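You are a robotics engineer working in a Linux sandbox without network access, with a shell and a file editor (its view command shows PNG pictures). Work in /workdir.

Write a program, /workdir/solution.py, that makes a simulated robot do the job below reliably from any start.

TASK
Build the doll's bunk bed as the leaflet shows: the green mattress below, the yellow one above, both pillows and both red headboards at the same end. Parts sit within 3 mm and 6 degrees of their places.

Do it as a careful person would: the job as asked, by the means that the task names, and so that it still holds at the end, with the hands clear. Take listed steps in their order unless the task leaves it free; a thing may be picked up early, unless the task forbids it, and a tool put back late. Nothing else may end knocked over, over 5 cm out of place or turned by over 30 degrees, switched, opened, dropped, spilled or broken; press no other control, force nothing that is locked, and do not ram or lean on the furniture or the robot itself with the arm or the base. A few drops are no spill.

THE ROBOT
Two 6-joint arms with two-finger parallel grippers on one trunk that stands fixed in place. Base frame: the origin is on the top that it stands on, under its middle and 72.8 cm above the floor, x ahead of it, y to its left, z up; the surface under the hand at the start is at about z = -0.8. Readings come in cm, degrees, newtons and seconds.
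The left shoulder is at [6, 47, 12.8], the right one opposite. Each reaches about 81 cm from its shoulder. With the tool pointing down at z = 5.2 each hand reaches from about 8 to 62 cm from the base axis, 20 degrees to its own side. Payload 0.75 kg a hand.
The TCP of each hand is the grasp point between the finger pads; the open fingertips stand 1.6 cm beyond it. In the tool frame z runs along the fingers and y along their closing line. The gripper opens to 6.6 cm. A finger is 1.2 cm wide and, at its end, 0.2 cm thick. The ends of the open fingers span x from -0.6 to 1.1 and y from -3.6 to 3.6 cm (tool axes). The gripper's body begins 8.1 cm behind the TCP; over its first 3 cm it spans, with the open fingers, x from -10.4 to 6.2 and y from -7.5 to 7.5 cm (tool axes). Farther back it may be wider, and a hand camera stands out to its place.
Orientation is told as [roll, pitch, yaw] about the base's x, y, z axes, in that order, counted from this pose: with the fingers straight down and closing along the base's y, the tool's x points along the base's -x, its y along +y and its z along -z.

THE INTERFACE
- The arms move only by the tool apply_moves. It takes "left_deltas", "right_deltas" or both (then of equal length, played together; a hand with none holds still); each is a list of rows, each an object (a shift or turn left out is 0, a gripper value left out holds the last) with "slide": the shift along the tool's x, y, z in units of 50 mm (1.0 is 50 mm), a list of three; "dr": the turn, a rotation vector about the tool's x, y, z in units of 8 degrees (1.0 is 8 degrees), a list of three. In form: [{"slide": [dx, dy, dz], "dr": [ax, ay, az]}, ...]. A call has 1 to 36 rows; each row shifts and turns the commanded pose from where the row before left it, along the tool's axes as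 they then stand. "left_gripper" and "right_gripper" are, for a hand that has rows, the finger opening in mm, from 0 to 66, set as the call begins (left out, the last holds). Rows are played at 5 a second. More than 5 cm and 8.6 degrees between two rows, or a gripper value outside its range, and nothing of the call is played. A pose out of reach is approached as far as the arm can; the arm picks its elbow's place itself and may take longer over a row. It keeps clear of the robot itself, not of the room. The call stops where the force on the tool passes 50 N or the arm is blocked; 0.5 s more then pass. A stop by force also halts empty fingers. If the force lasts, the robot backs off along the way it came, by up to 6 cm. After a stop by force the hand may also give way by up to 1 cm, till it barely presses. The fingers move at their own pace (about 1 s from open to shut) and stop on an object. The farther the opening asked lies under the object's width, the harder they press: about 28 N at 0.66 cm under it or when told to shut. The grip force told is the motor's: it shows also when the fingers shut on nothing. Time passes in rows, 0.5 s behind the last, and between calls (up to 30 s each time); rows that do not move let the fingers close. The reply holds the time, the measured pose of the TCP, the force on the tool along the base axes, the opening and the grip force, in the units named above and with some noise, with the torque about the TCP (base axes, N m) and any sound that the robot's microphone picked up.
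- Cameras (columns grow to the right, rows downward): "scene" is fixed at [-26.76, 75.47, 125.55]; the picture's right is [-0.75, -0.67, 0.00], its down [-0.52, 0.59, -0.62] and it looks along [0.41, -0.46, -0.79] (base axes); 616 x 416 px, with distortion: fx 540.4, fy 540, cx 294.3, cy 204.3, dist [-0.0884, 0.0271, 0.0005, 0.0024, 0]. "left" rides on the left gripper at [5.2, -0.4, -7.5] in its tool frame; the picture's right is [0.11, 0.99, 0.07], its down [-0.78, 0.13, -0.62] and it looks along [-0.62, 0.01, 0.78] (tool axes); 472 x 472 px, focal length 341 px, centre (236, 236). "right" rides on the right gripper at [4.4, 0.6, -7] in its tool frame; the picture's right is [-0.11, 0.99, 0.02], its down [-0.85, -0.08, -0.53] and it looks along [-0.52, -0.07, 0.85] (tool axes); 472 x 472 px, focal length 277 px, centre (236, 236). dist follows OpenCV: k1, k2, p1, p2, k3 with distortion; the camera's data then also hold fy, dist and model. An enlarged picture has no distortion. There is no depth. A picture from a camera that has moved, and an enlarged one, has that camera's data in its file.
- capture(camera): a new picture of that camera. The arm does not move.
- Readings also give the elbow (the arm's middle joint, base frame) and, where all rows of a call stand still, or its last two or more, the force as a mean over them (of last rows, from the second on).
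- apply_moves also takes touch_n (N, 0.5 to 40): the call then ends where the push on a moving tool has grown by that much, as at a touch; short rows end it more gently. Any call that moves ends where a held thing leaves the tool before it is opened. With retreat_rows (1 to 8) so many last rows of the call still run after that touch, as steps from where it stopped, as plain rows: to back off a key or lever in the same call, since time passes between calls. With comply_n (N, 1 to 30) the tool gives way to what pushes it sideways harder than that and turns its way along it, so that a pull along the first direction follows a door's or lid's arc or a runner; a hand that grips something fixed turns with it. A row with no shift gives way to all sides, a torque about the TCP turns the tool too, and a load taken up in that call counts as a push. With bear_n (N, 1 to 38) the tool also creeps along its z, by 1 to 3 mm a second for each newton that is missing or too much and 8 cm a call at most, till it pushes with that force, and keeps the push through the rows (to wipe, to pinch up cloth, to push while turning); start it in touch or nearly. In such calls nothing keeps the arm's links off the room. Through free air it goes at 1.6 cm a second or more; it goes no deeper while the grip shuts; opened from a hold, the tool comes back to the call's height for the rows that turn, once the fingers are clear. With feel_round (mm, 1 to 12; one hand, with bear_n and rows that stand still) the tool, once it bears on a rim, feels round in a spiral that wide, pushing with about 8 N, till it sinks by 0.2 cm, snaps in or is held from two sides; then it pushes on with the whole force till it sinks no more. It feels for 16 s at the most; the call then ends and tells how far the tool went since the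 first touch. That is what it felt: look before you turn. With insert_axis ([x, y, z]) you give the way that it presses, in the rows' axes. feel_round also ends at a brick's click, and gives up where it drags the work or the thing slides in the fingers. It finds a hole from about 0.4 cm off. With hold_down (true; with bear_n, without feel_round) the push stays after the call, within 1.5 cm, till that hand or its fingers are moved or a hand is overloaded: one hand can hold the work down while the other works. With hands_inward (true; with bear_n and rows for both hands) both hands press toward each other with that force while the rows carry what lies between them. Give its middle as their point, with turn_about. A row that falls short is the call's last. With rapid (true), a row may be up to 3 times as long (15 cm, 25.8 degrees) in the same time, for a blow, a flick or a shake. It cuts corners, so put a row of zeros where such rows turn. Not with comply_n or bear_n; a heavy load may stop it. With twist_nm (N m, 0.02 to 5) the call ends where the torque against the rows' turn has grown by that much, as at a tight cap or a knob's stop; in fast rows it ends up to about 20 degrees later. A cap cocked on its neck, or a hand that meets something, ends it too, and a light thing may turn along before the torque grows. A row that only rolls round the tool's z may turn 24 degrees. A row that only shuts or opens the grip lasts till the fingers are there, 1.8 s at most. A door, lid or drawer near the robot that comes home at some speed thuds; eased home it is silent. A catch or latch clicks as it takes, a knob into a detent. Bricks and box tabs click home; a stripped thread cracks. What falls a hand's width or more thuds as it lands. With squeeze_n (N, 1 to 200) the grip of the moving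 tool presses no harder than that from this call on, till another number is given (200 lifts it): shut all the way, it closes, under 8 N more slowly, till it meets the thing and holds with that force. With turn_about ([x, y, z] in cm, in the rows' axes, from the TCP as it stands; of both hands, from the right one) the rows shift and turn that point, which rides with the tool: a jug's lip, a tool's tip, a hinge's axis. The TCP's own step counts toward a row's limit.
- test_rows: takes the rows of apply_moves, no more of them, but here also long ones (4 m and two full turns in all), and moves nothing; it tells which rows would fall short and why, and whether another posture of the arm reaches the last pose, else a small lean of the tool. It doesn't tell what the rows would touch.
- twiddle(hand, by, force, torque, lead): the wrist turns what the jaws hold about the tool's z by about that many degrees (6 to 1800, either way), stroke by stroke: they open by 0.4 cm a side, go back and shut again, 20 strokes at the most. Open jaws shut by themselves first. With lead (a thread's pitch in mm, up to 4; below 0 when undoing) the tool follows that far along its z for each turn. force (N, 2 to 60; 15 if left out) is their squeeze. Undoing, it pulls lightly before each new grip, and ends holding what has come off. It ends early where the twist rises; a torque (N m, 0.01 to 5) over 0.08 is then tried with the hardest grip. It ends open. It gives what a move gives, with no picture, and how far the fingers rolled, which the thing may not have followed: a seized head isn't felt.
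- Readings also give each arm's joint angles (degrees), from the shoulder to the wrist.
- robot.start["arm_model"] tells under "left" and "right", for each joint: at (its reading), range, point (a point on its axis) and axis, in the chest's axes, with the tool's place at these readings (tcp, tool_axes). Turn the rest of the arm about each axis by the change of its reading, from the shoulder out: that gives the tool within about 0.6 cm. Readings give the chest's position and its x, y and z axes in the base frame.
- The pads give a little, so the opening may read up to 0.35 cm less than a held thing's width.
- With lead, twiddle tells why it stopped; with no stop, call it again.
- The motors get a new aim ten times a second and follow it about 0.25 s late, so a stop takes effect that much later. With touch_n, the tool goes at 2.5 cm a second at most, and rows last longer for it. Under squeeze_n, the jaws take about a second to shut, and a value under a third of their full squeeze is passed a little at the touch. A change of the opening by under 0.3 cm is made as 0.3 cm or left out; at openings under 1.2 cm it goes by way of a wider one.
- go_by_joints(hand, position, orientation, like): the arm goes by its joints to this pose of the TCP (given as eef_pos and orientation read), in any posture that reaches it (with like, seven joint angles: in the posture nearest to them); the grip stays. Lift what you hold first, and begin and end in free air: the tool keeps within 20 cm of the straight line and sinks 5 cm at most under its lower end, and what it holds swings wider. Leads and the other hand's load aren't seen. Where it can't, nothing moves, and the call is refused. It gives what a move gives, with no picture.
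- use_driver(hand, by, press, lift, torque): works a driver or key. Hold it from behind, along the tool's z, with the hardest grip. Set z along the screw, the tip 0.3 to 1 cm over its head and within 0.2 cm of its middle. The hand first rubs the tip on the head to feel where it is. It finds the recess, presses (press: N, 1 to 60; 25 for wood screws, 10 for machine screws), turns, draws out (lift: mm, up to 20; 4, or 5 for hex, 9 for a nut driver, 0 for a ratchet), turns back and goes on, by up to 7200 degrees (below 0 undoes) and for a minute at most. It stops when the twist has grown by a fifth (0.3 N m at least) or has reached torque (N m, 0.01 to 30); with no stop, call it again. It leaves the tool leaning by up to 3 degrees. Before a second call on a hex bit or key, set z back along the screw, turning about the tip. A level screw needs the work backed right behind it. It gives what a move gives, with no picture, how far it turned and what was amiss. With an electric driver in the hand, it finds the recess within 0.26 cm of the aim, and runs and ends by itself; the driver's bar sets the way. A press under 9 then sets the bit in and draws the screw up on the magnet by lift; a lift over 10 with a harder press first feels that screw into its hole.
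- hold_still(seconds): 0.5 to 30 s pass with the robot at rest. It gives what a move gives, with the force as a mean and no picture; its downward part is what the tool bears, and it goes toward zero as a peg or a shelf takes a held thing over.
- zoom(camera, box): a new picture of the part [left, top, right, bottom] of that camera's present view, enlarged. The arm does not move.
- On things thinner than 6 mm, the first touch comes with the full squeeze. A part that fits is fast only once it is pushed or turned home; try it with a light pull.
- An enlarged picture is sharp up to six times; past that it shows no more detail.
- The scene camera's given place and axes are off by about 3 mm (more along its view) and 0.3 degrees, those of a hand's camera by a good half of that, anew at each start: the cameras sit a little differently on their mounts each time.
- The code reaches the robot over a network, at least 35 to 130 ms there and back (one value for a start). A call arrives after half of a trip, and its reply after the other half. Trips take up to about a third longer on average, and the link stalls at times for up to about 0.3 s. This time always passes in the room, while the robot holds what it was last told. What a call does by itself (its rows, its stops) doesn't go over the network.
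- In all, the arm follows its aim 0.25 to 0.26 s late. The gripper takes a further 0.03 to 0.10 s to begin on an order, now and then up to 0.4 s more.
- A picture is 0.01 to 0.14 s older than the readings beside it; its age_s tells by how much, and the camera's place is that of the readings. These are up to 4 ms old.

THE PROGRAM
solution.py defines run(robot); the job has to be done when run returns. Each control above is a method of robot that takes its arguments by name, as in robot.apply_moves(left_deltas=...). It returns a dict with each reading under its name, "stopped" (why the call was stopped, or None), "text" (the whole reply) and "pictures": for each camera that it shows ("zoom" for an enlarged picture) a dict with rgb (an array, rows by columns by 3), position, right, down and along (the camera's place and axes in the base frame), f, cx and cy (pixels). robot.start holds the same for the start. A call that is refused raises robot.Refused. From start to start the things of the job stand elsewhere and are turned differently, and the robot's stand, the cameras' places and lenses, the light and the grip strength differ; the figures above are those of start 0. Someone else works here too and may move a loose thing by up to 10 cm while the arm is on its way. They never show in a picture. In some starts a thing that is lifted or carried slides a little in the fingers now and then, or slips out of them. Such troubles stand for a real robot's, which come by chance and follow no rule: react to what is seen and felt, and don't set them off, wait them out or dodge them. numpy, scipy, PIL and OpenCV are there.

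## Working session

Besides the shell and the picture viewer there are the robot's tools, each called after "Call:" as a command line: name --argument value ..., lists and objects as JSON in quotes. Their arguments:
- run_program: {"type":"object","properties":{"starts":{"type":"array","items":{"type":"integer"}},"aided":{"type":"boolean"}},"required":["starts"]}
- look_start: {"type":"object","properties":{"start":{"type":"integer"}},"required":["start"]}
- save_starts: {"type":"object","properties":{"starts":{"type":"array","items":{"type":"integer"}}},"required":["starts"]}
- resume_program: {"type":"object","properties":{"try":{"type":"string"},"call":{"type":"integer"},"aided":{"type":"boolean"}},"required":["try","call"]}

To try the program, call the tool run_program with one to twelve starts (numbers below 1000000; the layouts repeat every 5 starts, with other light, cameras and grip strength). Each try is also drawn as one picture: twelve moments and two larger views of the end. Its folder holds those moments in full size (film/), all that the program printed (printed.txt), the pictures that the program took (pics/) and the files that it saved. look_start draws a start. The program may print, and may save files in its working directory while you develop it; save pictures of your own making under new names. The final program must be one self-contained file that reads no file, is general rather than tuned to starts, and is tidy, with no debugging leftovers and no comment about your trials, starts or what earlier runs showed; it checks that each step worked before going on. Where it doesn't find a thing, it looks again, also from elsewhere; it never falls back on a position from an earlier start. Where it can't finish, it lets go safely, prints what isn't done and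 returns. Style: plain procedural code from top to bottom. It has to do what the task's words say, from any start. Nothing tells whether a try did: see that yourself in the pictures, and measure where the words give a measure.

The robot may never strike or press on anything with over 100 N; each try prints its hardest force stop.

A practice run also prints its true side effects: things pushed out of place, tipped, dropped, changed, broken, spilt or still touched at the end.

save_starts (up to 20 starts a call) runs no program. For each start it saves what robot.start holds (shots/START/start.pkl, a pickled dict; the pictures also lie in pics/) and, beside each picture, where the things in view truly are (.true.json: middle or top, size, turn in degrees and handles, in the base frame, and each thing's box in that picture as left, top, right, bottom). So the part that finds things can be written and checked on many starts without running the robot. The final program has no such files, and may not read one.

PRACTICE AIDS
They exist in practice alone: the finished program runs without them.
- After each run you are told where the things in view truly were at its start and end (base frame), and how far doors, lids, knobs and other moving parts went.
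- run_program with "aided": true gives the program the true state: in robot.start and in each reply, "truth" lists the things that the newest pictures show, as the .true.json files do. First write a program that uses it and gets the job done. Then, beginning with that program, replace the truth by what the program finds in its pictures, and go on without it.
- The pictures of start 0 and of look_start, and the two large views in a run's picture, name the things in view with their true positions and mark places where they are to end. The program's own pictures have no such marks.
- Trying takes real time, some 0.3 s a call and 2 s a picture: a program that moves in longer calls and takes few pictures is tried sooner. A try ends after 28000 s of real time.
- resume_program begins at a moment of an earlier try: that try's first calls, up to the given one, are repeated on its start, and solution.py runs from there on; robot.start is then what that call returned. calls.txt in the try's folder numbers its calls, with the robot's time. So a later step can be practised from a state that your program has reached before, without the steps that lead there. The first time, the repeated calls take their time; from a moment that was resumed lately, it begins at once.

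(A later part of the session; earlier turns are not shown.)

```bash
cd /workdir && cat src/d_2_calib.py src/d_3_find.py dev/debug.py dev/sum.py dev/res.sh dev/sub.py; ls dev runs | head -150
```

```text
# ---------------------------------------------------------------- learning the arms' errors

LANDMARKS = np.array([(x, y, 0) for x, y in CORNERS] + [(0, 0, -0.8), (8.2, 0, 1.4)])


def solve_errors(job, sightings):
    """Both arms' errors, the parts' size and the lower frame's place, from all views of that frame."""
    def misses(x):
        marks = carry(shift(*x[:3]) @ turn(0, 0, x[3]), LANDMARKS * x[4])
        errors, rows = dict(zip(job['arms'], x[5:].reshape(2, -1) * ERROR_SPREAD)), []
        for side, q, seen in sightings:
            camera = true_tool(side, errors[side], q) @ job['arms'][side]['mount'] @ from_six(errors[side][14:])
            expected = carry(inv(camera), marks)
            rows.append((expected / expected[:, 2:] - seen / seen[:, 2:])[:, :2].ravel() / 0.0006)
        return np.array(rows)

    def residuals(x, trust):
        return np.r_[(misses(x) * trust).ravel(), x[5:], x[2] - 3.3, (x[4] - 0.97) / 0.04]

    bed, trust = job['bed'], 1.0
    x = np.r_[bed[:3, 3], heading(bed[:, 0]), job['size'],
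              np.ravel([arm['errors'] / ERROR_SPREAD for arm in job['arms'].values()])]
    for allowed in (100, 30, 8, 3, 2, 2):
        now = residuals(x, trust)
        slopes = np.array([residuals(x + step, trust) - now for step in 1e-5 * np.eye(len(x))]) / 1e-5
        change = np.linalg.lstsq(slopes.T, -now, rcond=None)[0]
        x = x + change
        spread = np.sqrt((misses(x) ** 2).mean(1))
        if spread.max() < 2 and np.abs(change).max() < 0.05:
            break
        trust = 1 / (1 + (spread[:, None] / allowed) ** 2)
    job['bed'], job['size'] = shift(*x[:3]) @ turn(0, 0, x[3]), x[4]
    for arm, errors in zip(job['arms'].values(), x[5:].reshape(2, -1) * ERROR_SPREAD):
        arm['errors'] = errors
    return spread


def sight_lower_frame(job, arm, shape, picture, middle, radius, yaws):
    """The lower frame's pose in one picture, or None."""
    stances = [shift(0, 0, middle[2]) @ turn(0, 0, yaw) for yaw in yaws]
    fits = [fit(shape, T, [picture], (2, 2, 3, 6, 6, 6), 0.9) for _, T in candidates(shape, stances, picture, middle, radius)[:6]]
    T, score = max(fits, key=lambda pair: pair[1], default=(None, 0))
    if score > 0.4:
        T, score = fit(shape, T, [picture], (2, 2, 3, 6, 6, 6), 0.3)
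    return T if score > 0.65 else None


def calibration_views(job, arm, count):
    """Tool poses that show the lower frame, in postures as unlike each other as can be."""
    views = [viewpoint(arm, job['bed'][:3, 3], *view) for view in
             product((27, 33), range(-180, 180, 30), (8, 20, 35), range(0, 360, 45))]
    views = [view for view in views if free_aloft(arm, view) and joint_room(arm, view) > 8
             and view[1, 3] * np.sign(SHOULDER[arm['side']][1]) > -6]
    joints = np.array([joints_for(arm, view) for view in views]).reshape(-1, 6)
    spots = joints / (15, 15, 25, 40, 30, 60)
    chosen = [int(norm(spots - spots.mean(0), axis=1).argmin())] if views else []
    while 0 < len(chosen) < min(count, len(views)):
        chosen.append(int(norm(spots[:, None] - spots[chosen], axis=2).min(1).argmax()))
    return [joints[i] for i in sorted(chosen, key=lambda i: joints[i, 5])]


def calibrate(job, arms):
    """Shows the lower frame to each hand in many postures. False if it can't be seen well enough."""
    size, sightings = 0.97, []
    job['size'], job['bed'], shape = size, shift(25, 0, 3.3), make_shapes(size)['lower frame']
    for arm in arms:
        arm['errors'] = np.zeros(len(ERROR_SPREAD))
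        move(job, arm, parked(arm), pace=4)
    for arm in arms:
        sign = np.sign(SHOULDER[arm['side']][1])
        for middle in [job['bed'][:3, 3]] + [np.array([x, y, 3]) for y in (0, 10, -10) for x in (25, 19, 33)]:
            view = viewpoint(arm, middle, 34, -15 * sign, 15, 90 * sign)
            if free_aloft(arm, view) and move(job, arm, view, pace=4):
                bed = sight_lower_frame(job, arm, shape, snap(job, arm), middle, 9, range(0, 360, 6))
                if bed is not None and (not sightings or apart(bed, job['bed'], 10) < 14):
                    break
        else:
            return False
        if not sightings:
            job['bed'] = bed
        postures = [joints_for(arm, watch_pose(job, arm))] + calibration_views(job, arm, 8)
        while True:
            if bed is not None:
                seen = carry(inv(tool_pose(arm) @ camera_mount(arm)) @ bed, LANDMARKS * size)
                sightings.append((arm['side'], arm['q'], seen))
                misses = solve_errors(job, sightings)
            if not postures:
                break
            move(job, arm, true_tool(arm['side'], arm['errors'], postures.pop()), pace=4)
            picture = snap(job, arm, carry(job['bed'], 1.25 * shape['spots']))
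            bed = sight_lower_frame(job, arm, shape, picture, job['bed'][:3, 3], 3,
                                    heading(job['bed'][:, 0]) + np.arange(-6, 7, 3))
        good = sum(miss < 4 for miss, sighting in zip(misses, sightings) if sighting[0] == arm['side'])
        if good < 6 or np.abs(arm['errors'] / ERROR_SPREAD).max() > 5:
            return False
    job['shapes'], job['board'] = make_shapes(job['size']), job['bed'][2, 3] - 3.2 * job['size']
    job['things'] = [{'kind': 'lower frame', 'pose': job['bed'], 'seated': True}]
    return True


def start_job(robot):
    job = {'robot': robot, 'arms': {}, 'lost': []}
    for side in SHOULDER:
        shot = robot.start['pictures'][side]
        job['arms'][side] = {'side': side, 'bias': np.zeros(3), 'f': shot['f'],
                             'pixels': len(shot['rgb']), 'mount': inv(read_pose(robot.start, side)) @ camera_pose(shot)}
    take_readings(job, robot.start)
    for arm in job['arms'].values():
        arm['aim'] = resting_aim(arm)
    return job


# ---------------------------------------------------------------- finding the parts

# Places to look at, from the bed; and ways of looking: (yaw, lean, side), mirrored for the right arm.
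BOARD_PLACES = [(-4, -22), (10, -22), (-4, 22), (10, 22)]
MORE_PLACES = [(x, y * sign) for sign in (-1, 1) for x in (10, -5) for y in (33, 10)]
LOOKS = [(0, 12, 180), (-35, 22, 110), (-20, 20, 20), (0, 12, 90)]


def stances(job, kind, floors):
    """The poses over the origin in which a part may be met: as laid out, or fallen on one of these floors."""
    shape, poses = job['shapes'][kind], []
    ways = [*product([job['board']], KINDS[kind]['stands']), *product(floors, KINDS[kind]['lies'])]
    for floor, (about_x, about_y, height) in dict.fromkeys(ways):
        stance = shift(0, 0, floor + height * job['size']) @ turn(about_x, about_y, 0)
        stance = shift(*-carry(stance, shape['middle'])[:2], 0) @ stance
        reach = norm(carry(stance, shape['spots'])[:, :2], axis=1).max()
        period = 360 if len(KINDS[kind]['same']) == 1 else 180
        poses += [turn(0, 0, yaw) @ stance for yaw in (spaced(0, period, 45 / reach) if reach > 1 else [0])]
    return poses


def covers_for(job, thing):
    """What may hide a thing: the other things near it, and its holder if it stands on the board."""
    covers = [(job['shapes'][other['kind']], other['pose']) for other in job['things']
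              if other is not thing and norm((other['pose'] - thing['pose'])[:2, 3]) < 20]
    depth = KINDS[thing['kind']]['holder'] * job['size']
    if depth and abs(thing['pose'][2, 2]) > 0.9:
        covers.append(({'boxes': np.array([(-99, 99, -99, 99, -1, depth, 0)]), 'rods': ()}, shift(0, 0, job['board'])))
    return covers


def plausible(job, thing, picture, share):
    """Whether this share of a supposed thing is in view, neither behind a known thing nor just a piece of one."""
    spots, colour = spots_of(job, thing), job['shapes'][thing['kind']]['colours'][0]
    known = [(job['shapes'][other['kind']], other['pose']) for other in job['things']]
    alike = [(shape, T) for shape, T in known if shape['colours'][0] == colour]
    beyond = spots + 12 * unit(spots - picture['camera'][:3, 3])
    return (visible(picture, spots, known) & visible(picture, beyond, alike)).mean() > share


def fit_loose(job, thing, guesses, picture, may_tilt):
    """Fits a loose thing as it should rest and, if that won't do, also tilted or propped up."""
    shape, covers = job['shapes'][thing['kind']], covers_for(job, thing)
    T, _ = best_fit(shape, guesses, [picture], (0.8, 0.8, 0.15, 2, 2, 8), 0.5, covers)
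    T, score = best_fit(shape, [T] + [T @ turn(0, 0, 180)] * (KINDS[thing['kind']]['same'] is ONE_WAY), [picture],
                        (0.8, 0.8, 0.05, 2, 2, 8), 0.5, covers)
    if may_tilt and score < 0.75:
        middle = carry(T, shape['middle'])
        nearer = unit(picture['camera'][:3, 3] - middle)
        tilted = [shift(*rise * nearer) @ tipped(middle, x, y) @ T
                  for rise in (0, 1) for x, y, _ in [(0, 0, 0), *20 * RING[::2]]]
        propped, better = best_fit(shape, tilted, [picture], (1, 1, 1.5, 15, 15, 10), 0.7, covers)
        if better > max(score + 0.08, 0.8) and carry(propped, shape['spots'])[:, 2].min() > job['board'] - 0.6:
            return propped, better
    return T, score


def spot(job, arm, kind, picture, middle, floors, sure):
    """Adds the missing things of a kind that the picture shows near a place and a closer look confirms."""
    shape, rough, share = job['shapes'][kind], [], 0.85 if floors else 0.65
    for _, guess in candidates(shape, stances(job, kind, floors), picture, middle, 15,
                               lambda T: plausible(job, {'kind': kind, 'pose': T}, picture, share)):
        covers = covers_for(job, {'kind': kind, 'pose': guess})
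        rough.append(fit(shape, guess, [picture], (1, 1, 0.1, 1, 1, 10), 0.6, covers)[::-1])
    for score, guess in best_apart(rough, missing(job, kind) + 3, 2.5, 0):
        thing = {'kind': kind, 'pose': guess, 'seated': False}
        if missing(job, kind) and score > 0.4 and plausible(job, thing, picture, share):
            rivals = best_apart([pair for pair in rough if apart(pair[1], guess, 0) <= 2.5], 4, 0.6, 0.8)
            guesses = [shift(*step) @ T for _, T in rivals for step in [(0, 0, 0), *0.3 * RING[::4]]]
            close = snap(job, arm, np.vstack([carry(T, shape['spots']) for T in guesses]))
            thing['pose'], score = fit_loose(job, thing, guesses, close, bool(floors))
            if score > sure and plausible(job, thing, picture, share):
                job['things'].append(thing)


def missing(job, kind):
    return sum(step[0] == kind for step in STEPS) - sum(thing['kind'] == kind for thing in job['things'])


def forget(job, thing):
    job['things'] = [other for other in job['things'] if other is not thing]
    job['lost'] = [tuple((thing['pose'] - job['bed'])[:2, 3])]


def stand_by(job, arm):
    goal = watch_pose(job, arm)
    return apart(tool_pose(arm), goal, 0) < 2 or travel(job, arm, goal)


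def floors_near(job, middle):
    """The heights of what a part may have fallen on near a place."""
    tops = [thing['pose'][2, 3] + (1.9 if soft(thing) else 0) for thing in job['things']
            if (soft(thing) or 'frame' in thing['kind']) and norm(thing['pose'][:2, 3] - middle[:2]) < 12]
    return [job['board']] + tops


def survey(job, kinds, places, looks, fallen, sure):
    """Looks at these places in these ways, till no part of these kinds is missing."""
    for first, (x, y) in product(looks, places):
        if not any(missing(job, kind) for kind in kinds):
            return
        middle = np.array([job['bed'][0, 3] + x, job['bed'][1, 3] + y, job['board'] + 2])
        arm, sign = (job['arms']['left'], 1) if y > 0 else (job['arms']['right'], -1)
        views = [viewpoint(arm, middle, distance, yaw * sign, lean, side * sign)
                 for yaw, lean, side in LOOKS[first:] + LOOKS for distance in (36, 32)]
        views = [view for view in views if free_aloft(arm, view)]
        if views and stand_by(job, other_arm(job, arm)) and travel(job, arm, views[0]):
            open_wide(job, arm)
            picture = snap(job, arm)
            for kind in kinds:
                if missing(job, kind):
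                    spot(job, arm, kind, picture, middle, floors_near(job, middle) if fallen else [], sure)


def search(job, kind):
    """Looks for missing parts of a kind: first where one was lost, then ever more widely."""
    survey(job, [kind], job['lost'], (0, 1), True, 0.78)
    survey(job, [kind], BOARD_PLACES + MORE_PLACES, (0,), True, 0.78)
    survey(job, [kind], job['lost'] + BOARD_PLACES + MORE_PLACES, (2, 1), True, 0.68)




# ---- debug hooks (dev only)
import pickle, time
np.set_printoptions(suppress=True, linewidth=200, precision=2)
_DBG = dict(n=0, log=open('log.txt', 'w'), moves=[], truth={}, t0=time.time(), job=None, pics=[])
def dbg(*a):
    a = ['[' + ' '.join('%g' % (round(float(v), 2) + 0) for v in x) + ']' if isinstance(x, np.ndarray) and x.ndim == 1 else x for x in a]
    print(f"[{time.time()-_DBG['t0']:.0f}/{time.process_time():.0f}]", *a, file=_DBG['log'], flush=True)
def _wrap(name):
    def deco(f):
        orig = globals()[name]
        globals()[name] = lambda *a, **k: f(orig, *a, **k)
    return deco
@_wrap('make_picture')
def _(orig, shot, camera, covers=()):
    p = orig(shot, camera, covers); _DBG['n'] += 1; p['id'] = _DBG['n']
    _DBG['pics'].append(dict(id=p['id'], png=cv2.imencode('.png', shot['rgb'])[1], f=shot['f'], cx=shot['cx'], cy=shot['cy'], camera=camera.copy(), covers=list(covers), fits=[]))
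    return p
@_wrap('fit')
def _(orig, shape, guess, pictures, spread, reach=0.5, covers=(), about=None):
    T, s = orig(shape, guess, pictures, spread, reach, covers, about)
    for p in pictures:
        _DBG['pics'][p['id'] - 1]['fits'].append(dict(shape=shape, guess=guess, T=T, score=s, camera=p['camera'].copy(), spread=spread, reach=reach, covers=list(covers), about=about, ids=[q['id'] for q in pictures]))
    return T, s
@_wrap('take_readings')
def _(orig, job, reply):
    _DBG['job'] = job; _DBG['reply'] = reply
    if reply.get('stopped') or 'out of reach' in reply.get('text', '') or 'sound' in reply.get('text', ''): dbg('!!', reply.get('stopped'), [l for l in reply['text'].split('\n') if not l.startswith(('left_', 'right_', 'chest', 'truth'))])
    return orig(job, reply)
@_wrap('move')
def _(orig, job, arm, *tools, **k):
    q0 = arm['q']; r = orig(job, arm, *tools, **k); T = tool_pose(arm); tool = tools[-1]
    _DBG['moves'].append(dict(side=arm['side'], q0=q0, goals=[joints_for(arm, t) for t in tools], q=arm['q'], tool=tool, T=T, k=k))
    dbg('    move', arm['side'][0], *[t[:3, 3].round(1) for t in tools], 'miss', T[:3, 3] - tool[:3, 3], to_six(T @ inv(tool))[3:].round(1), 'F', _DBG['reply'][arm['side'] + '_wrist_force'], 't', _DBG['reply']['t'])
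    return r
@_wrap('solve_errors')
def _(orig, job, s):
    r = orig(job, s); dbg('cal', r.round(1), round(job['size'], 4), to_six(job['bed'])); return r
def _dump():
    job = {k: v for k, v in _DBG['job'].items() if k != 'robot'}
    pickle.dump(dict(pics=_DBG['pics'], moves=_DBG['moves'], job=job, truth=_DBG['job']['robot'].start.get('truth'), extra=_DBG.get('extra')), open('log.pkl', 'wb'))
def _last(n): return ' '.join(f"#{p['id']}:" + ','.join('%.2f' % f['score'] for f in p['fits'][-5:]) for p in _DBG['pics'][n:])
@_wrap('spot')
def _(orig, job, arm, kind, *a, **k):
    n = _DBG['n']; m = len(job['things']); r = orig(job, arm, kind, *a, **k)
    if _DBG['n'] > n: dbg('spot', kind, _last(n), '->', *[to_six(t['pose']).round(1) for t in job['things'][m:]])
    return r
@_wrap('plan_grip')
def _(orig, job, thing, *a, **k):
    r = orig(job, thing, *a, **k)
    dbg('plan', thing['kind'], r and (round(float(r[0]), 2), r[1]['side'], 'lean', round(float(np.degrees(np.arcsin(r[3][2, 0]))))), r and joints_for(r[1], thing['pose'] @ r[2] @ r[3]).round()); return r
@_wrap('look_closely')
def _(orig, job, arm, thing, *a, **k):
    n = _DBG['n']; T = thing['pose']; r = orig(job, arm, thing, *a, **k); dbg('  look', r, _last(n), to_six(inv(T) @ thing['pose'])); return r
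@_wrap('follow_bed')
def _(orig, job, *a):
    thing = top_frame(job)[0]; n = _DBG['n']; T = thing['pose']; r = orig(job, *a); d = to_six(inv(T) @ thing['pose'])
    if not r or norm(d[:3]) > 0.05 or abs(d[5]) > .3: dbg('  bed', r, _last(n), d)
    return r
def _off(job, thing, step):
    return min((to_six(inv(seat_of(job, step)) @ thing['pose'] @ a) for a in KINDS[thing['kind']]['same']), key=lambda s: norm(s[3:]))
@_wrap('measure_grip')
def _(orig, job, arm, thing, step, *k):
    n = _DBG['n']; G = thing['grip']; r = orig(job, arm, thing, step, *k); seat = seat_of(job, step); ps = _DBG['pics'][n:]
    if not ps or not ps[0]['fits']: dbg('  meas False'); return r
    m = 1; sc = max(f['score'] for f in ps[0]['fits'][m:])
    dbg('  meas', r, arm['opening'], f"#{ps[0]['id']}:{'/'.join('%d' % (100 * f['score']) for f in ps[0]['fits'][:m])},{ps[1]['fits'][0]['score']:.2f} n{len(ps[0]['fits'])-m}:{sc:.2f}", 'd', to_six(inv(thing['grip']) @ G).round(1), 'off', _off(job, thing, step), 'reg', seat[:3, :3].T @ arm['bias']); return r
@_wrap('ease_in')
def _(orig, job, arm, thing, seat, *a):
    n = len(_DBG['moves']); _DBG['ease'] = (thing, seat[0], []); r = orig(job, arm, thing, seat, *a)
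    dbg('  ease', r, 'draws', len(_DBG['moves']) - n, *_DBG['ease'][2], 'end', key_offsets(job, thing, seat[-1], tool_pose(arm) @ inv(thing['grip'])).mean(0)); _DBG['ease'] = None; return r
@_wrap('sink')
def _(orig, job, arm, depth):
    e = _DBG.get('ease')
    if e and not e[2]: e[2].append(key_offsets(job, e[0], e[1], tool_pose(arm) @ inv(e[0]['grip'])).mean(0))
    orig(job, arm, depth)
    if e: e[2].append(key_offsets(job, e[0], e[1], tool_pose(arm) @ inv(e[0]['grip'])).mean(0))
@_wrap('set_grip')
def _(orig, job, arm, o, *a):
    r = orig(job, arm, o, *a); dbg('    grip', round(o, 2), arm['opening'], _DBG['reply'][arm['side'] + '_grasp_force']); return r
@_wrap('pick_up')
def _(orig, job, arm, thing, *a, **k):
    r = orig(job, arm, thing, *a, **k); dbg('PICK', thing['kind'], r, arm['opening']); return r
@_wrap('sits_right')
def _(orig, job, arm, thing, step, *a, **k):
    n = _DBG['n']; r = orig(job, arm, thing, step, *a, **k); dbg('SEAT', thing['kind'], r, _last(n).split()[0], _off(job, thing, step)); return r
@_wrap('forget')
def _(orig, job, thing): dbg('FORGET', thing['kind'], thing['pose'][:3, 3]); return orig(job, thing)
@_wrap('put_back')
def _(orig, job, arm, thing): dbg('PUTBACK', thing['kind']); return orig(job, arm, thing)
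class _Count:
    def __init__(self, r): self._r = r; self.n = 0
    def __getattr__(self, k):
        v = getattr(self._r, k)
        if k in ('start', 'Refused'): return v
        def f(*a, **kw):
            self.n += 1; r = v(*a, **kw)
            if r.get('truth'): _DBG.setdefault('extra', []).append((self.n, _DBG['n'] + 1, k, r['truth']))
            return r
        return f
@_wrap('try_step')
def _(orig, job, step, *a, **k):
    n = job['robot'].n; dbg('STEP', step, 'call', n)
    pickle.dump((n, {k: v for k, v in job.items() if k != 'robot'}), open(f'state{n}.pkl', 'wb'))
    if globals().get('STOP_AT') is not None and STEPS.index(step) >= STOP_AT: raise SystemExit
    return orig(job, step, *a, **k)
@_wrap('start_job')
def _(orig, robot):
    if robot.start['t'] < 5: return orig(robot)
    import base64, zlib
    robot.n, job = pickle.loads(zlib.decompress(base64.b64decode(RESUME))); job['robot'] = robot; job['resumed'] = True
    job['shapes'] = make_shapes(job['size']); _DBG['job'] = job
    return job
@_wrap('calibrate')
def _(orig, job, *a):
    r = job.get('resumed') or orig(job, *a)
    dbg('calibrated' if r else 'CALFAIL', *[np.abs(arm['errors'] / ERROR_SPREAD).max().round(1) for arm in job['arms'].values()]); return r
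@_wrap('run')
def _(orig, robot):
    try: return orig(_Count(robot))
    except SystemExit: pass
    except Exception:
        import traceback; dbg(traceback.format_exc()); print('CRASH', traceback.format_exc()[-600:])
    finally: _dump()
import sys,re,glob
for pat in sys.argv[1:]:
  for d in sorted(glob.glob(f'/workdir/runs/{pat}*')):
    out=[]
    for l in open(d+'/log.txt'):
        w=l.split()
        if len(w)<2: continue
        if w[1]=='STEP': out.append(' '+w[2][2:5]+w[-1]+':')
        elif w[1]=='PICK' and 'False' in l: out.append('P!')
        elif w[1]=='ease': out.append('e' if w[2]=='True' else '.')
        elif w[1]=='SEAT' and 'False' in l: out.append('S!')
        elif w[1]=='meas' and w[2]=='False': out.append('m!')
        elif w[1]=='look' and w[2]=='False': out.append('l!')
        elif w[1]=='bed' and w[2]=='False': out.append('b!')
        elif w[1]=='!!': out.append('<drop>' if 'left the tool' in l else '<reach>' if 'out of reach' in l else '<snd>' if w[2]=='None' else '<stop>')
        elif w[1].isupper() and w[1] not in('PICK','SEAT'): out.append('<'+w[1]+'>')
        elif 'Traceback' in l: out.append('CRASH')
    print(d.split('/')[-1],w[0],''.join(out))
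#!/bin/bash
# res.sh RUN CALL [STOP_AT]: builds a debug program that resumes from that state
cd /workdir; python3 -c "
import base64,zlib
print('RESUME =',repr(base64.b64encode(zlib.compress(open('runs/$1/state$2.pkl','rb').read()))))
print('STOP_AT = ${3:-None}')" > /tmp/resume.py; ./build.sh dev/debug.py /tmp/resume.py
def sub(f,a,b,n=1):
    f='/workdir/'+f; s=open(f).read(); assert a in s,(f,a); open(f,'w').write(s.replace(a,b) if n==0 else s.replace(a,b,n))
dev:
S.py
a.py
an_fine.py
ba.py
cal.pkl
cal1.py
cal2.pkl
cal2.py
cal3.pkl
col1.py
col2.py
col3.py
col4.py
col5.pkl
col5.py
crop.py
debug.py
dv.py
e1.py
e2.py
e3.py
e4.py
e5.py
e6.py
e7.py
e8.py
exp1.py
exp_fine.py
fr1.py
fr2.py
fr3.py
fr4.py
fr5.py
geo1.py
geo2.py
geo3.py
geo4.py
geo5.py
kin.py
lg.sh
lib0.py
mkrel.py
mont.py
mounts.py
plot.py
res.sh
seatcases.py
seateval.py
sub.py
sum.py
t1.py
t2.py
t3.py
t4.py
tfind.py
tplan.py
tune.py
v0.py
views.pkl
views2.pkl
x_matt.py
x_release.py

runs:
002_start1
003_start1
004_start2
004_start3
004_start5
005_start2
005_start8
006_start2
007_start2
008_start10
008_start12
008_start9
009_start1
009_start2
009_start4
011_start1
011_start2
012_start1
012_start2
013_start1
013_start2
014_start1
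014_start2
015_start1
015_start2
016_start1
016_start2
017_start1
017_start2
018_start1
019_start1
020_start3
021_start3
022_start3
023_start0
023_start3
023_start4
023_start6
024_start10
024_start3
024_start6
024_start7
024_start8
024_start9
025_start10
025_start3
025_start6
025_start7
026_start3
027_start40
027_start41
027_start42
027_start43
027_start44
027_start45
028_start43
029_start46
029_start47
029_start48
029_start49
029_start50
029_start53
030_start48
031_start48
032_start48
033_start46
034_start53
035_start53
036_start51
036_start52
036_start54
036_start55
036_start56
036_start57
036_start58
036_start59
```

```bash
cd /workdir && python3 dev/sum.py 036 029; grep -n "STEP" runs/036_start52/log.txt; awk '/STEP \(.yellow/{f=1} /STEP \(.guard/{f=0} f' runs/036_start52/log.txt | cut -c1-220 | head -120
```

```text
036_start51 [1642/142]  gre69:e pos102:e pos140:e pos176:e pos212:e upp248:e sla290:.e sla340:e sla380:e yel418:e<drop> gua451:........................<PUTBACK> gua755:e lad793:<FORGET>l!P! lad795:e
036_start52 [1195/91]  gre68:<drop>e pos104:e pos147:e pos186:e pos224:e upp262:P! upp280:e sla324:...e.e sla424:e sla464:.e yel515:e gua554:e lad595:e
036_start54 [967/85]  gre68:<drop>e pos103:e pos140:e pos177:e pos215:e upp254:e sla298:e sla336:e sla374:e yel412:<drop>e gua446:e lad483:e
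036_start55 [1003/103]  gre76:e pos109:e pos147:e pos184:e pos220:e upp259:e sla301:e sla341:e sla380:e yel417:<drop>e gua451:e lad489:e
036_start56 [1299/106]  gre71:<drop>e pos104:e pos142:e pos180:e pos219:e upp260:ee sla317:e sla358:e sla398:eeeeeee yel536:e gua568:e lad606:e
036_start57 [997/87]  gre67:e pos100:e pos136:e pos174:e pos211:e upp248:e sla292:.ee sla354:e sla393:e yel430:<drop>e gua463:e lad500:e
036_start58 [1210/118]  gre74:e pos106:e pos148:e pos186:e pos227:e upp265:e sla310:e sla349:..ee sla425:<FORGET>l!P! sla428:.e yel494:e<drop> gua528:.e lad579:e
036_start59 [1003/85]  gre67:e pos101:e pos138:e pos176:e pos216:e upp252:e sla295:e sla334:.e sla382:e yel421:<drop>e<drop> gua455:e lad497:e
029_start46 [533/76]  gre69:<drop>e pos99:e pos133:e pos165:e pos198:e<FORGET>S! pos237:b!m!<PUTBACK><reach><reach> pos270:<reach>P! pos271:<reach>P! pos272:<reach>P! pos273:<reach>P! pos274:<reach>P! pos275:<reach>P!<reach>
029_start47 [877/86]  gre69:<drop>P! gre75:<drop>e pos104:e pos137:e pos174:ee pos220:e upp256:e sla290:e sla327:e sla363:e yel396:e gua424:e lad458:e
029_start48 [988/114]  gre70:e pos98:e pos132:e pos166:e pos198:e<FORGET>S! pos236:eee upp303:e sla339:.e sla386:e sla421:e yel454:<drop>e gua485:e lad517:e
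029_start49 [926/85]  gre68:e pos97:e pos134:e pos171:e pos203:e upp240:e sla273:e sla309:e sla343:ee yel393:e gua422:e lad454:e
029_start50 [920/103]  gre77:<drop>e pos109:e pos143:e pos176:e pos209:e upp243:ee sla289:.e sla335:e sla371:e yel404:<drop>e gua435:e lad468:e
029_start53 [973/96]  gre68:<drop><FORGET> gre79:<drop>P! gre88:e pos120:e pos155:e pos189:e pos222:e upp255:e sla291:e sla325:.<PUTBACK> sla364:e sla397:e yel430:<drop>e gua460:e lad492:e
57:[203/41] STEP ('green mattress', 'lower frame', (0, 0, -0.8)) call 68
81:[271/44] STEP ('post', 'lower frame', (-8.2, -3.7, 3.6)) call 104
113:[351/49] STEP ('post', 'lower frame', (-8.2, 3.7, 3.6)) call 147
141:[406/53] STEP ('post', 'lower frame', (8.2, -3.7, 3.6)) call 186
166:[462/56] STEP ('post', 'lower frame', (8.2, 3.7, 3.6)) call 224
189:[517/59] STEP ('upper frame', 'lower frame', (0, 0, 9.2)) call 262
201:[544/60] STEP ('upper frame', 'lower frame', (0, 0, 9.2)) call 280
225:[623/64] STEP ('slat', 'upper frame', (5, 0, -1.2)) call 324
288:[803/71] STEP ('slat', 'upper frame', (0, 0, -1.2)) call 424
313:[869/74] STEP ('slat', 'upper frame', (-5, 0, -1.2)) call 464
344:[965/78] STEP ('yellow mattress', 'upper frame', (0, 0, -0.8)) call 515
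367:[1055/83] STEP ('guard rail', 'upper frame', (2.6, 3.7, 0)) call 554
393:[1126/88] STEP ('ladder', 'upper frame', (-4.5, 4.78, 0)) call 595
[965/78] STEP ('yellow mattress', 'upper frame', (0, 0, -0.8)) call 515
[965/78] plan yellow mattress (1.09, 'right', 'lean', -5) [36 -86 130 2 48 -150]
[973/78]     move r [24.5 -33 16.1] [24.5 -33 6.3] miss [-0.02 0.06 -0.25] [-0.2 0.2 -0.1] F [0.4, 0.1, 2.9] t 804.6
[973/78]   look True #232:0.94,0.94,0.47 [0.03 -0.05 0.09 1.49 -0.73 -0.31]
[974/78]     move r [24.4 -32.8 5.4] miss [0.01 0.02 0.04] [-0.1 0 0.1] F [-2.1, -2.5, 1.3] t 806.1
[976/78]     move r [24.2 -32.8 2.9] miss [-0.07 -0.04 0.07] [0 0.2 -0.2] F [1.0, 0.3, 4.1] t 808.3
[978/78]     grip 5.17 5.2 5.9
[980/78]     move r [24 -32.9 6.3] miss [-0.19 -0.04 0.09] [0.3 0 0.2] F [0.3, 0.4, -5.2] t 812.9
[980/78] PICK yellow mattress True 5.2
[988/78]     move r [23.8 -32.9 17.6] [25.1 1.9 17.6] miss [0.05 -0.19 -0.07] [-0.1 0.1 0] F [-3.2, -10.9, -3.3] t 821.0
[993/80]   meas True 5.2 #234:0,0.87 n29:0.77 d [0.1 0 0.4 -0.3 -0.2 0] off [-0.3 0.02 3.84 0.75 -0.36 0.08] reg [-0.03 0.01 0]
[996/80]     move r [25.1 2 18] [25.1 2 16.2] miss [-0.05 0.04 0.01] [-0.3 -0.2 -0.1] F [4.8, 12.2, 2.2] t 825.3
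[1000/82]   meas True 5.2 #238:46,0.88 n29:0.82 d [0 0 0 -0.2 0.3 0] off [0.03 0.08 2.53 0.42 0.87 -0.05] reg [-0.02 0.01 0]
[1004/82]     move r [25.1 2 17.6] [25.1 2 15.8] miss [0 0.05 0.46] [0.2 -0.1 0.1] F [3.6, 8.9, 2.6] t 830.0
[1008/82]     move r [25.1 2 14.4] miss [-0.07 0 -0.3] [-0.3 0.3 -0.1] F [4.6, 12.4, 1.9] t 832.8
[1008/82]   ease True draws 2 [0.07 -0.01 1.59] [0.07 -0.08 0.06] end [-0.02 0.08 -0.55]
[1036/82]     grip 6.27 5.41 0.1
[1041/82]     grip 5.36 5.3 5.9
[1046/82]     move r [25.1 1.7 17.5] miss [0.09 -0.03 -0.43] [-0.2 0.1 -0.2] F [-0.1, -0.1, -4.0] t 848.4
[1048/82]   bed True #244:0.86 [0.01 0.05 0 0 0 -0.02]
[1051/82]     move r [25.2 1.6 21] miss [0.14 -0.01 -0.41] [0 0.3 -0.2] F [-3.8, -12.2, -5.5] t 851.1
[1053/82]     grip 6.6 6.6 0.1
[1055/83] SEAT yellow mattress True #242:0.00,0.46,0.31 [0.03 0.09 -0.07 -0.39 0.07 0.24]
```

```bash
cd /workdir && for r in runs/036_* runs/029_* runs/027_*; do awk -v r=$r '/STEP \(.(yellow|green)/{f=1; printf "\n%s %s ", r, $3} /STEP \(.(guard|post)/{f=0} f && /ease/{printf "%s ", substr($0, index($0,"draws"))} f && /    grip/{printf "| g %s %s ", $3,$4} f && /SEAT/{printf "SEAT %s %s", $5, substr($0,index($0," ["))}' $r/log.txt; done | cut -c6-250
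```

```text
036_start51 ('green | g 5.04 5.11 draws 3 [-0.04 -0.01 1.16] [0.04 0.02 0.44] end [0.06 -0.11 -0.27] | g 6.14 6.1 | g 6.6 6.59 SEAT True  [-0.13 -0.06 -0.08 0.33 0.05 -0.39]
036_start51 ('yellow | g 5.04 5.17 draws 2 [-0.01 0.01 1.19] [-0.01 0.02 0.21] end [0 0.02 -0.45] | g 6.14 6.17 | g 6.6 6.57 SEAT True  [-0.12 0.01 -0.08 -1.86 0.23 -0.32]
036_start52 ('green | g 5.17 5.07 draws 6 [0.06 0.1 1.03] [0.11 0.15 0.57] end [0.11 -0.07 -0.24] | g 6.27 6.26 SEAT True  [0.06 -0.09 -0.07 0.15 0.12 -0.35]
036_start52 ('yellow | g 5.17 5.2 draws 2 [0.07 -0.01 1.59] [0.07 -0.08 0.06] end [-0.02 0.08 -0.55] | g 6.27 5.41 | g 5.36 5.3 | g 6.6 6.6 SEAT True  [0.03 0.09 -0.07 -0.39 0.07 0.24]
036_start54 ('green | g 5.09 4.98 draws 4 [0.01 -0.01 1.06] [0.11 0.01 0.43] end [-0.08 0.01 -0.25] | g 6.19 6.17 | g 6.6 6.57 SEAT True  [-0.05 0.05 -0.09 0.11 -0.03 0.39]
036_start54 ('yellow | g 5.09 5.05 draws 2 [-0.03 -0.04 1.1] [-0.04 -0.02 0.39] end [0.01 -0.06 -0.27] | g 6.19 6.14 | g 6.6 6.6 SEAT True  [-0.07 0.02 -0.09 0.74 0.02 0.41]
036_start55 ('green | g 4.97 5.0 draws 3 [-0.06 0 1.15] [0.03 0.03 0.32] end [-0.03 -0.04 -0.21] | g 6.07 6.09 | g 6.6 6.6 SEAT True  [-0.07 -0.01 -0.09 0.28 0.04 -0.36]
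036_start55 ('yellow | g 4.97 4.9 draws 2 [-0.03 -0.07 1.2] [-0.05 -0.07 0.44] end [0.01 -0.04 -0.24] | g 6.07 6.09 | g 6.6 6.6 SEAT True  [0.04 -0.06 0.14 0.31 -2.19 0]
036_start56 ('green | g 5.09 5.05 draws 3 [-0.02 0.03 1.13] [0.16 0.13 0.18] end [-0.01 -0.09 -0.25] | g 6.19 6.23 SEAT True  [-0.07 -0.04 -0.1 0.15 -0.03 0.38]
036_start56 ('yellow | g 5.09 5.02 draws 2 [0.02 -0.08 1.13] [0 -0.07 0.38] end [0.03 0.12 -0.39] | g 6.19 6.21 SEAT True  [-0.05 0.07 -0.08 -0.53 -0.01 0.3]
036_start57 ('green | g 5.2 5.16 draws 4 [0.04 -0.05 1.21] [0.13 -0.03 0.38] end [0.08 0 -0.31] | g 6.3 6.28 SEAT True  [-0.05 0 -0.09 0.4 0.12 0.3]
036_start57 ('yellow | g 5.2 5.2 draws 2 [0 0.02 1.23] [0.06 -0.02 0.41] end [-0.02 0.02 -0.27] | g 6.3 6.32 SEAT True  [0.08 0.05 -0.04 1.11 0.43 -0.05]
036_start58 ('green | g 4.95 5.02 draws 2 [0.01 -0.02 1.12] [0.11 -0.01 0.43] end [0.01 -0.05 -0.31] | g 6.05 6.02 | g 6.6 6.59 SEAT True  [-0.09 -0.08 -0.08 0.03 -0.02 0.22]
036_start58 ('yellow | g 4.95 5.06 draws 3 [0.04 0.02 1.31] [0.01 0.06 0.4] end [-0.02 -0.07 -0.27] | g 6.05 6.05 | g 6.6 6.56 SEAT True  [-0.03 0 -0.05 1.31 0.23 -0.32]
036_start59 ('green | g 5.09 5.13 draws 5 [-0.01 0.07 1.2] [0.16 0.16 0.23] end [0 0.04 -0.19] | g 6.19 6.23 SEAT True  [0.03 0.02 -0.09 0.26 0.07 0.09]
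036_start59 ('yellow | g 5.09 5.24 draws 2 [-0.02 -0.01 1.08] [-0.07 -0.01 0.24] end [0.01 0.03 -0.29] | g 6.19 6.19 | g 6.6 6.57 SEAT True  [-0.04 0.1 -0.07 0.11 0.13 0.09]
029_start46 ('green | g 5.19 5.16 draws 3 [0.04 -0.04 1.09] [0.15 0.01 0.38] end [0.1 -0.02 -0.23] | g 6.14 6.15 | g 6.6 6.54 SEAT True  [0.07 0.07 -0.07 0.26 0.11 -0.25]
029_start47 ('green | g 5.32 5.42 
029_start47 ('green | g 6.6 6.59 | g 5.32 5.28 draws 2 [-0.07 -0.04 1.21] [0.1 0.03 0.15] end [0.1 0.04 -0.4] | g 6.27 6.29 SEAT True  [0.01 0.08 -0.1 0.05 0.02 -0.02]
029_start47 ('yellow | g 5.32 5.43 draws 2 [0.01 0.01 1.33] [0.01 -0.01 0.17] end [0.01 0.04 -0.27] | g 6.27 6.23 SEAT True  [0.01 0.06 -0.08 0.93 0.12 0.23]
029_start48 ('green | g 5.13 5.07 draws 2 [0 -0.02 1.16] [0.17 0.06 0.2] end [0.09 -0.01 -0.3] | g 6.08 6.07 | g 6.6 6.56 SEAT True  [0.07 -0.06 -0.09 0.36 -0.03 -0.38]
029_start48 ('yellow | g 5.13 5.13 draws 3 [-0.02 -0.01 1.15] [0.03 -0.03 0.58] end [0.07 0.06 -0.19] | g 6.08 6.04 | g 6.6 6.6 SEAT True  [0.1 0.13 0 1.23 0.69 -0.14]
029_start49 ('green | g 5.22 5.45 draws 3 [-0.02 -0.06 1.1] [0.16 0.04 0.19] end [0.03 -0.05 -0.29] | g 6.17 6.17 | g 6.6 6.59 SEAT True  [-0.01 -0.02 -0.09 -0.18 0 0.26]
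029_start49 ('yellow | g 5.22 5.35 draws 2 [0.02 0.02 1.1] [0 0.02 0.14] end [-0.03 -0.06 -0.15] | g 6.17 6.14 | g 6.6 6.61 SEAT True  [0 -0.09 -0.11 0.85 -0.15 0.16]
029_start50 ('green | g 5.11 5.05 draws 5 [-0.04 0.02 1.14] [0.14 0.04 0.21] end [-0.06 0.11 -0.25] | g 6.06 6.08 | g 6.6 6.57 SEAT True  [0.06 -0.01 -0.08 0.39 -0.01 -0.22]
029_start50 ('yellow | g 5.11 5.21 draws 3 [0.03 0.07 1.03] [-0.01 0.07 0.17] end [0.01 -0.07 -0.41] | g 6.06 6.01 | g 6.6 6.59 SEAT True  [0.15 -0.11 -0.07 0.84 0.19 -0.16]
029_start53 ('green | g 5.13 5.22 | g 6.6 6.6 
029_start53 ('green | g 5.13 5.34 
029_start53 ('green | g 5.13 5.22 draws 3 [0.1 0.05 1.07] [0.02 0.07 0.35] end [-0.07 -0.04 -0.26] | g 6.08 6.12 | g 6.6 6.6 SEAT True  [-0.09 -0.09 -0.07 0.1 0.02 0.23]
029_start53 ('yellow | g 5.13 5.1 draws 2 [0.01 -0.05 0.86] [-0.05 -0.05 0.26] end [0 0.02 -0.25] | g 6.08 6.12 | g 6.6 6.6 SEAT True  [0.05 0.05 -0.02 1.09 0.63 0.16]
027_start40 ('green | g 5.13 5.16 draws 4 [-0.01 0 1.1] [0.07 0.02 0.3] | g 6.08 6.06 | g 6.6 6.56 SEAT True  [-0.01 0.12 -0.09 0.37 0.07 0.01]
027_start40 ('yellow | g 5.13 5.33 draws 2 [0.02 0.07 1.25] [0.06 0.02 0.24] | g 6.08 6.12 | g 6.6 6.6 SEAT True  [0.14 0.01 -0.04 -0.87 0.48 -0.09]
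027_start41 ('green | g 5.21 5.47 draws 3 [0.02 0.04 1.11] [0.09 0.09 0.36] | g 6.16 6.19 | g 6.6 6.57 SEAT True  [-0.03 -0.06 -0.09 0.25 -0.01 0.04]
027_start41 ('yellow | g 5.21 5.24 draws 2 [-0.04 -0.04 1.1] [-0.01 -0.06 0.36] | g 6.16 6.12 | g 6.6 6.61 SEAT True  [0.06 -0.09 -0.08 0.7 0.03 -0.19]
027_start42 ('green | g 5.32 5.19 draws 5 [0.03 0.01 1.14] [0.19 0.05 0.29] | g 6.27 6.29 SEAT True  [-0.06 0.12 -0.08 0.26 0.12 -0.19]
027_start42 ('yellow | g 5.32 5.24 draws 2 [0 -0.02 1.18] [0 0 0.2] | g 6.27 6.23 SEAT True  [0.02 0.01 -0.08 0.7 0.17 -0.27]
027_start43 ('green | g 5.13 4.97 draws 2 [-0.03 0.02 1.15] [0.04 0.07 0.43] | g 6.08 6.07 | g 6.6 6.58 SEAT True  [-0.03 0.02 -0.12 -0.76 -0.67 -0.06]
027_start44 ('green | g 5.22 5.36 draws 6 [0.02 -0.03 1.18] [0.21 0.06 0.15] | g 6.17 6.16 | g 6.6 6.56 SEAT True  [-0.18 0.06 -0.08 0 0 -0.02]
027_start44 ('yellow | g 5.22 5.31 draws 3 [0.03 -0.02 1.17] [-0.02 -0.02 0.1] | g 6.17 6.21 SEAT True  [0.09 0.08 -0.08 0.91 0.06 0.7]
027_start45 ('green | g 5.12 5.04 draws 2 [-0.01 0.04 1.1] [0.13 0.11 0.33] | g 6.07 6.03 | g 6.6 6.59 SEAT True  [0.15 -0.12 -0.09 0.4 0.01 -0.13]
027_start45 ('yellow | g 5.12 5.23 draws 2 [0.02 0.04 1.22] [-0.05 0.06 0.25] | g 6.07 6.03 | g 6.6 6.59 SEAT True  [-0.04 -0.05 -0.02 0.08 0.52 0.2]
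```

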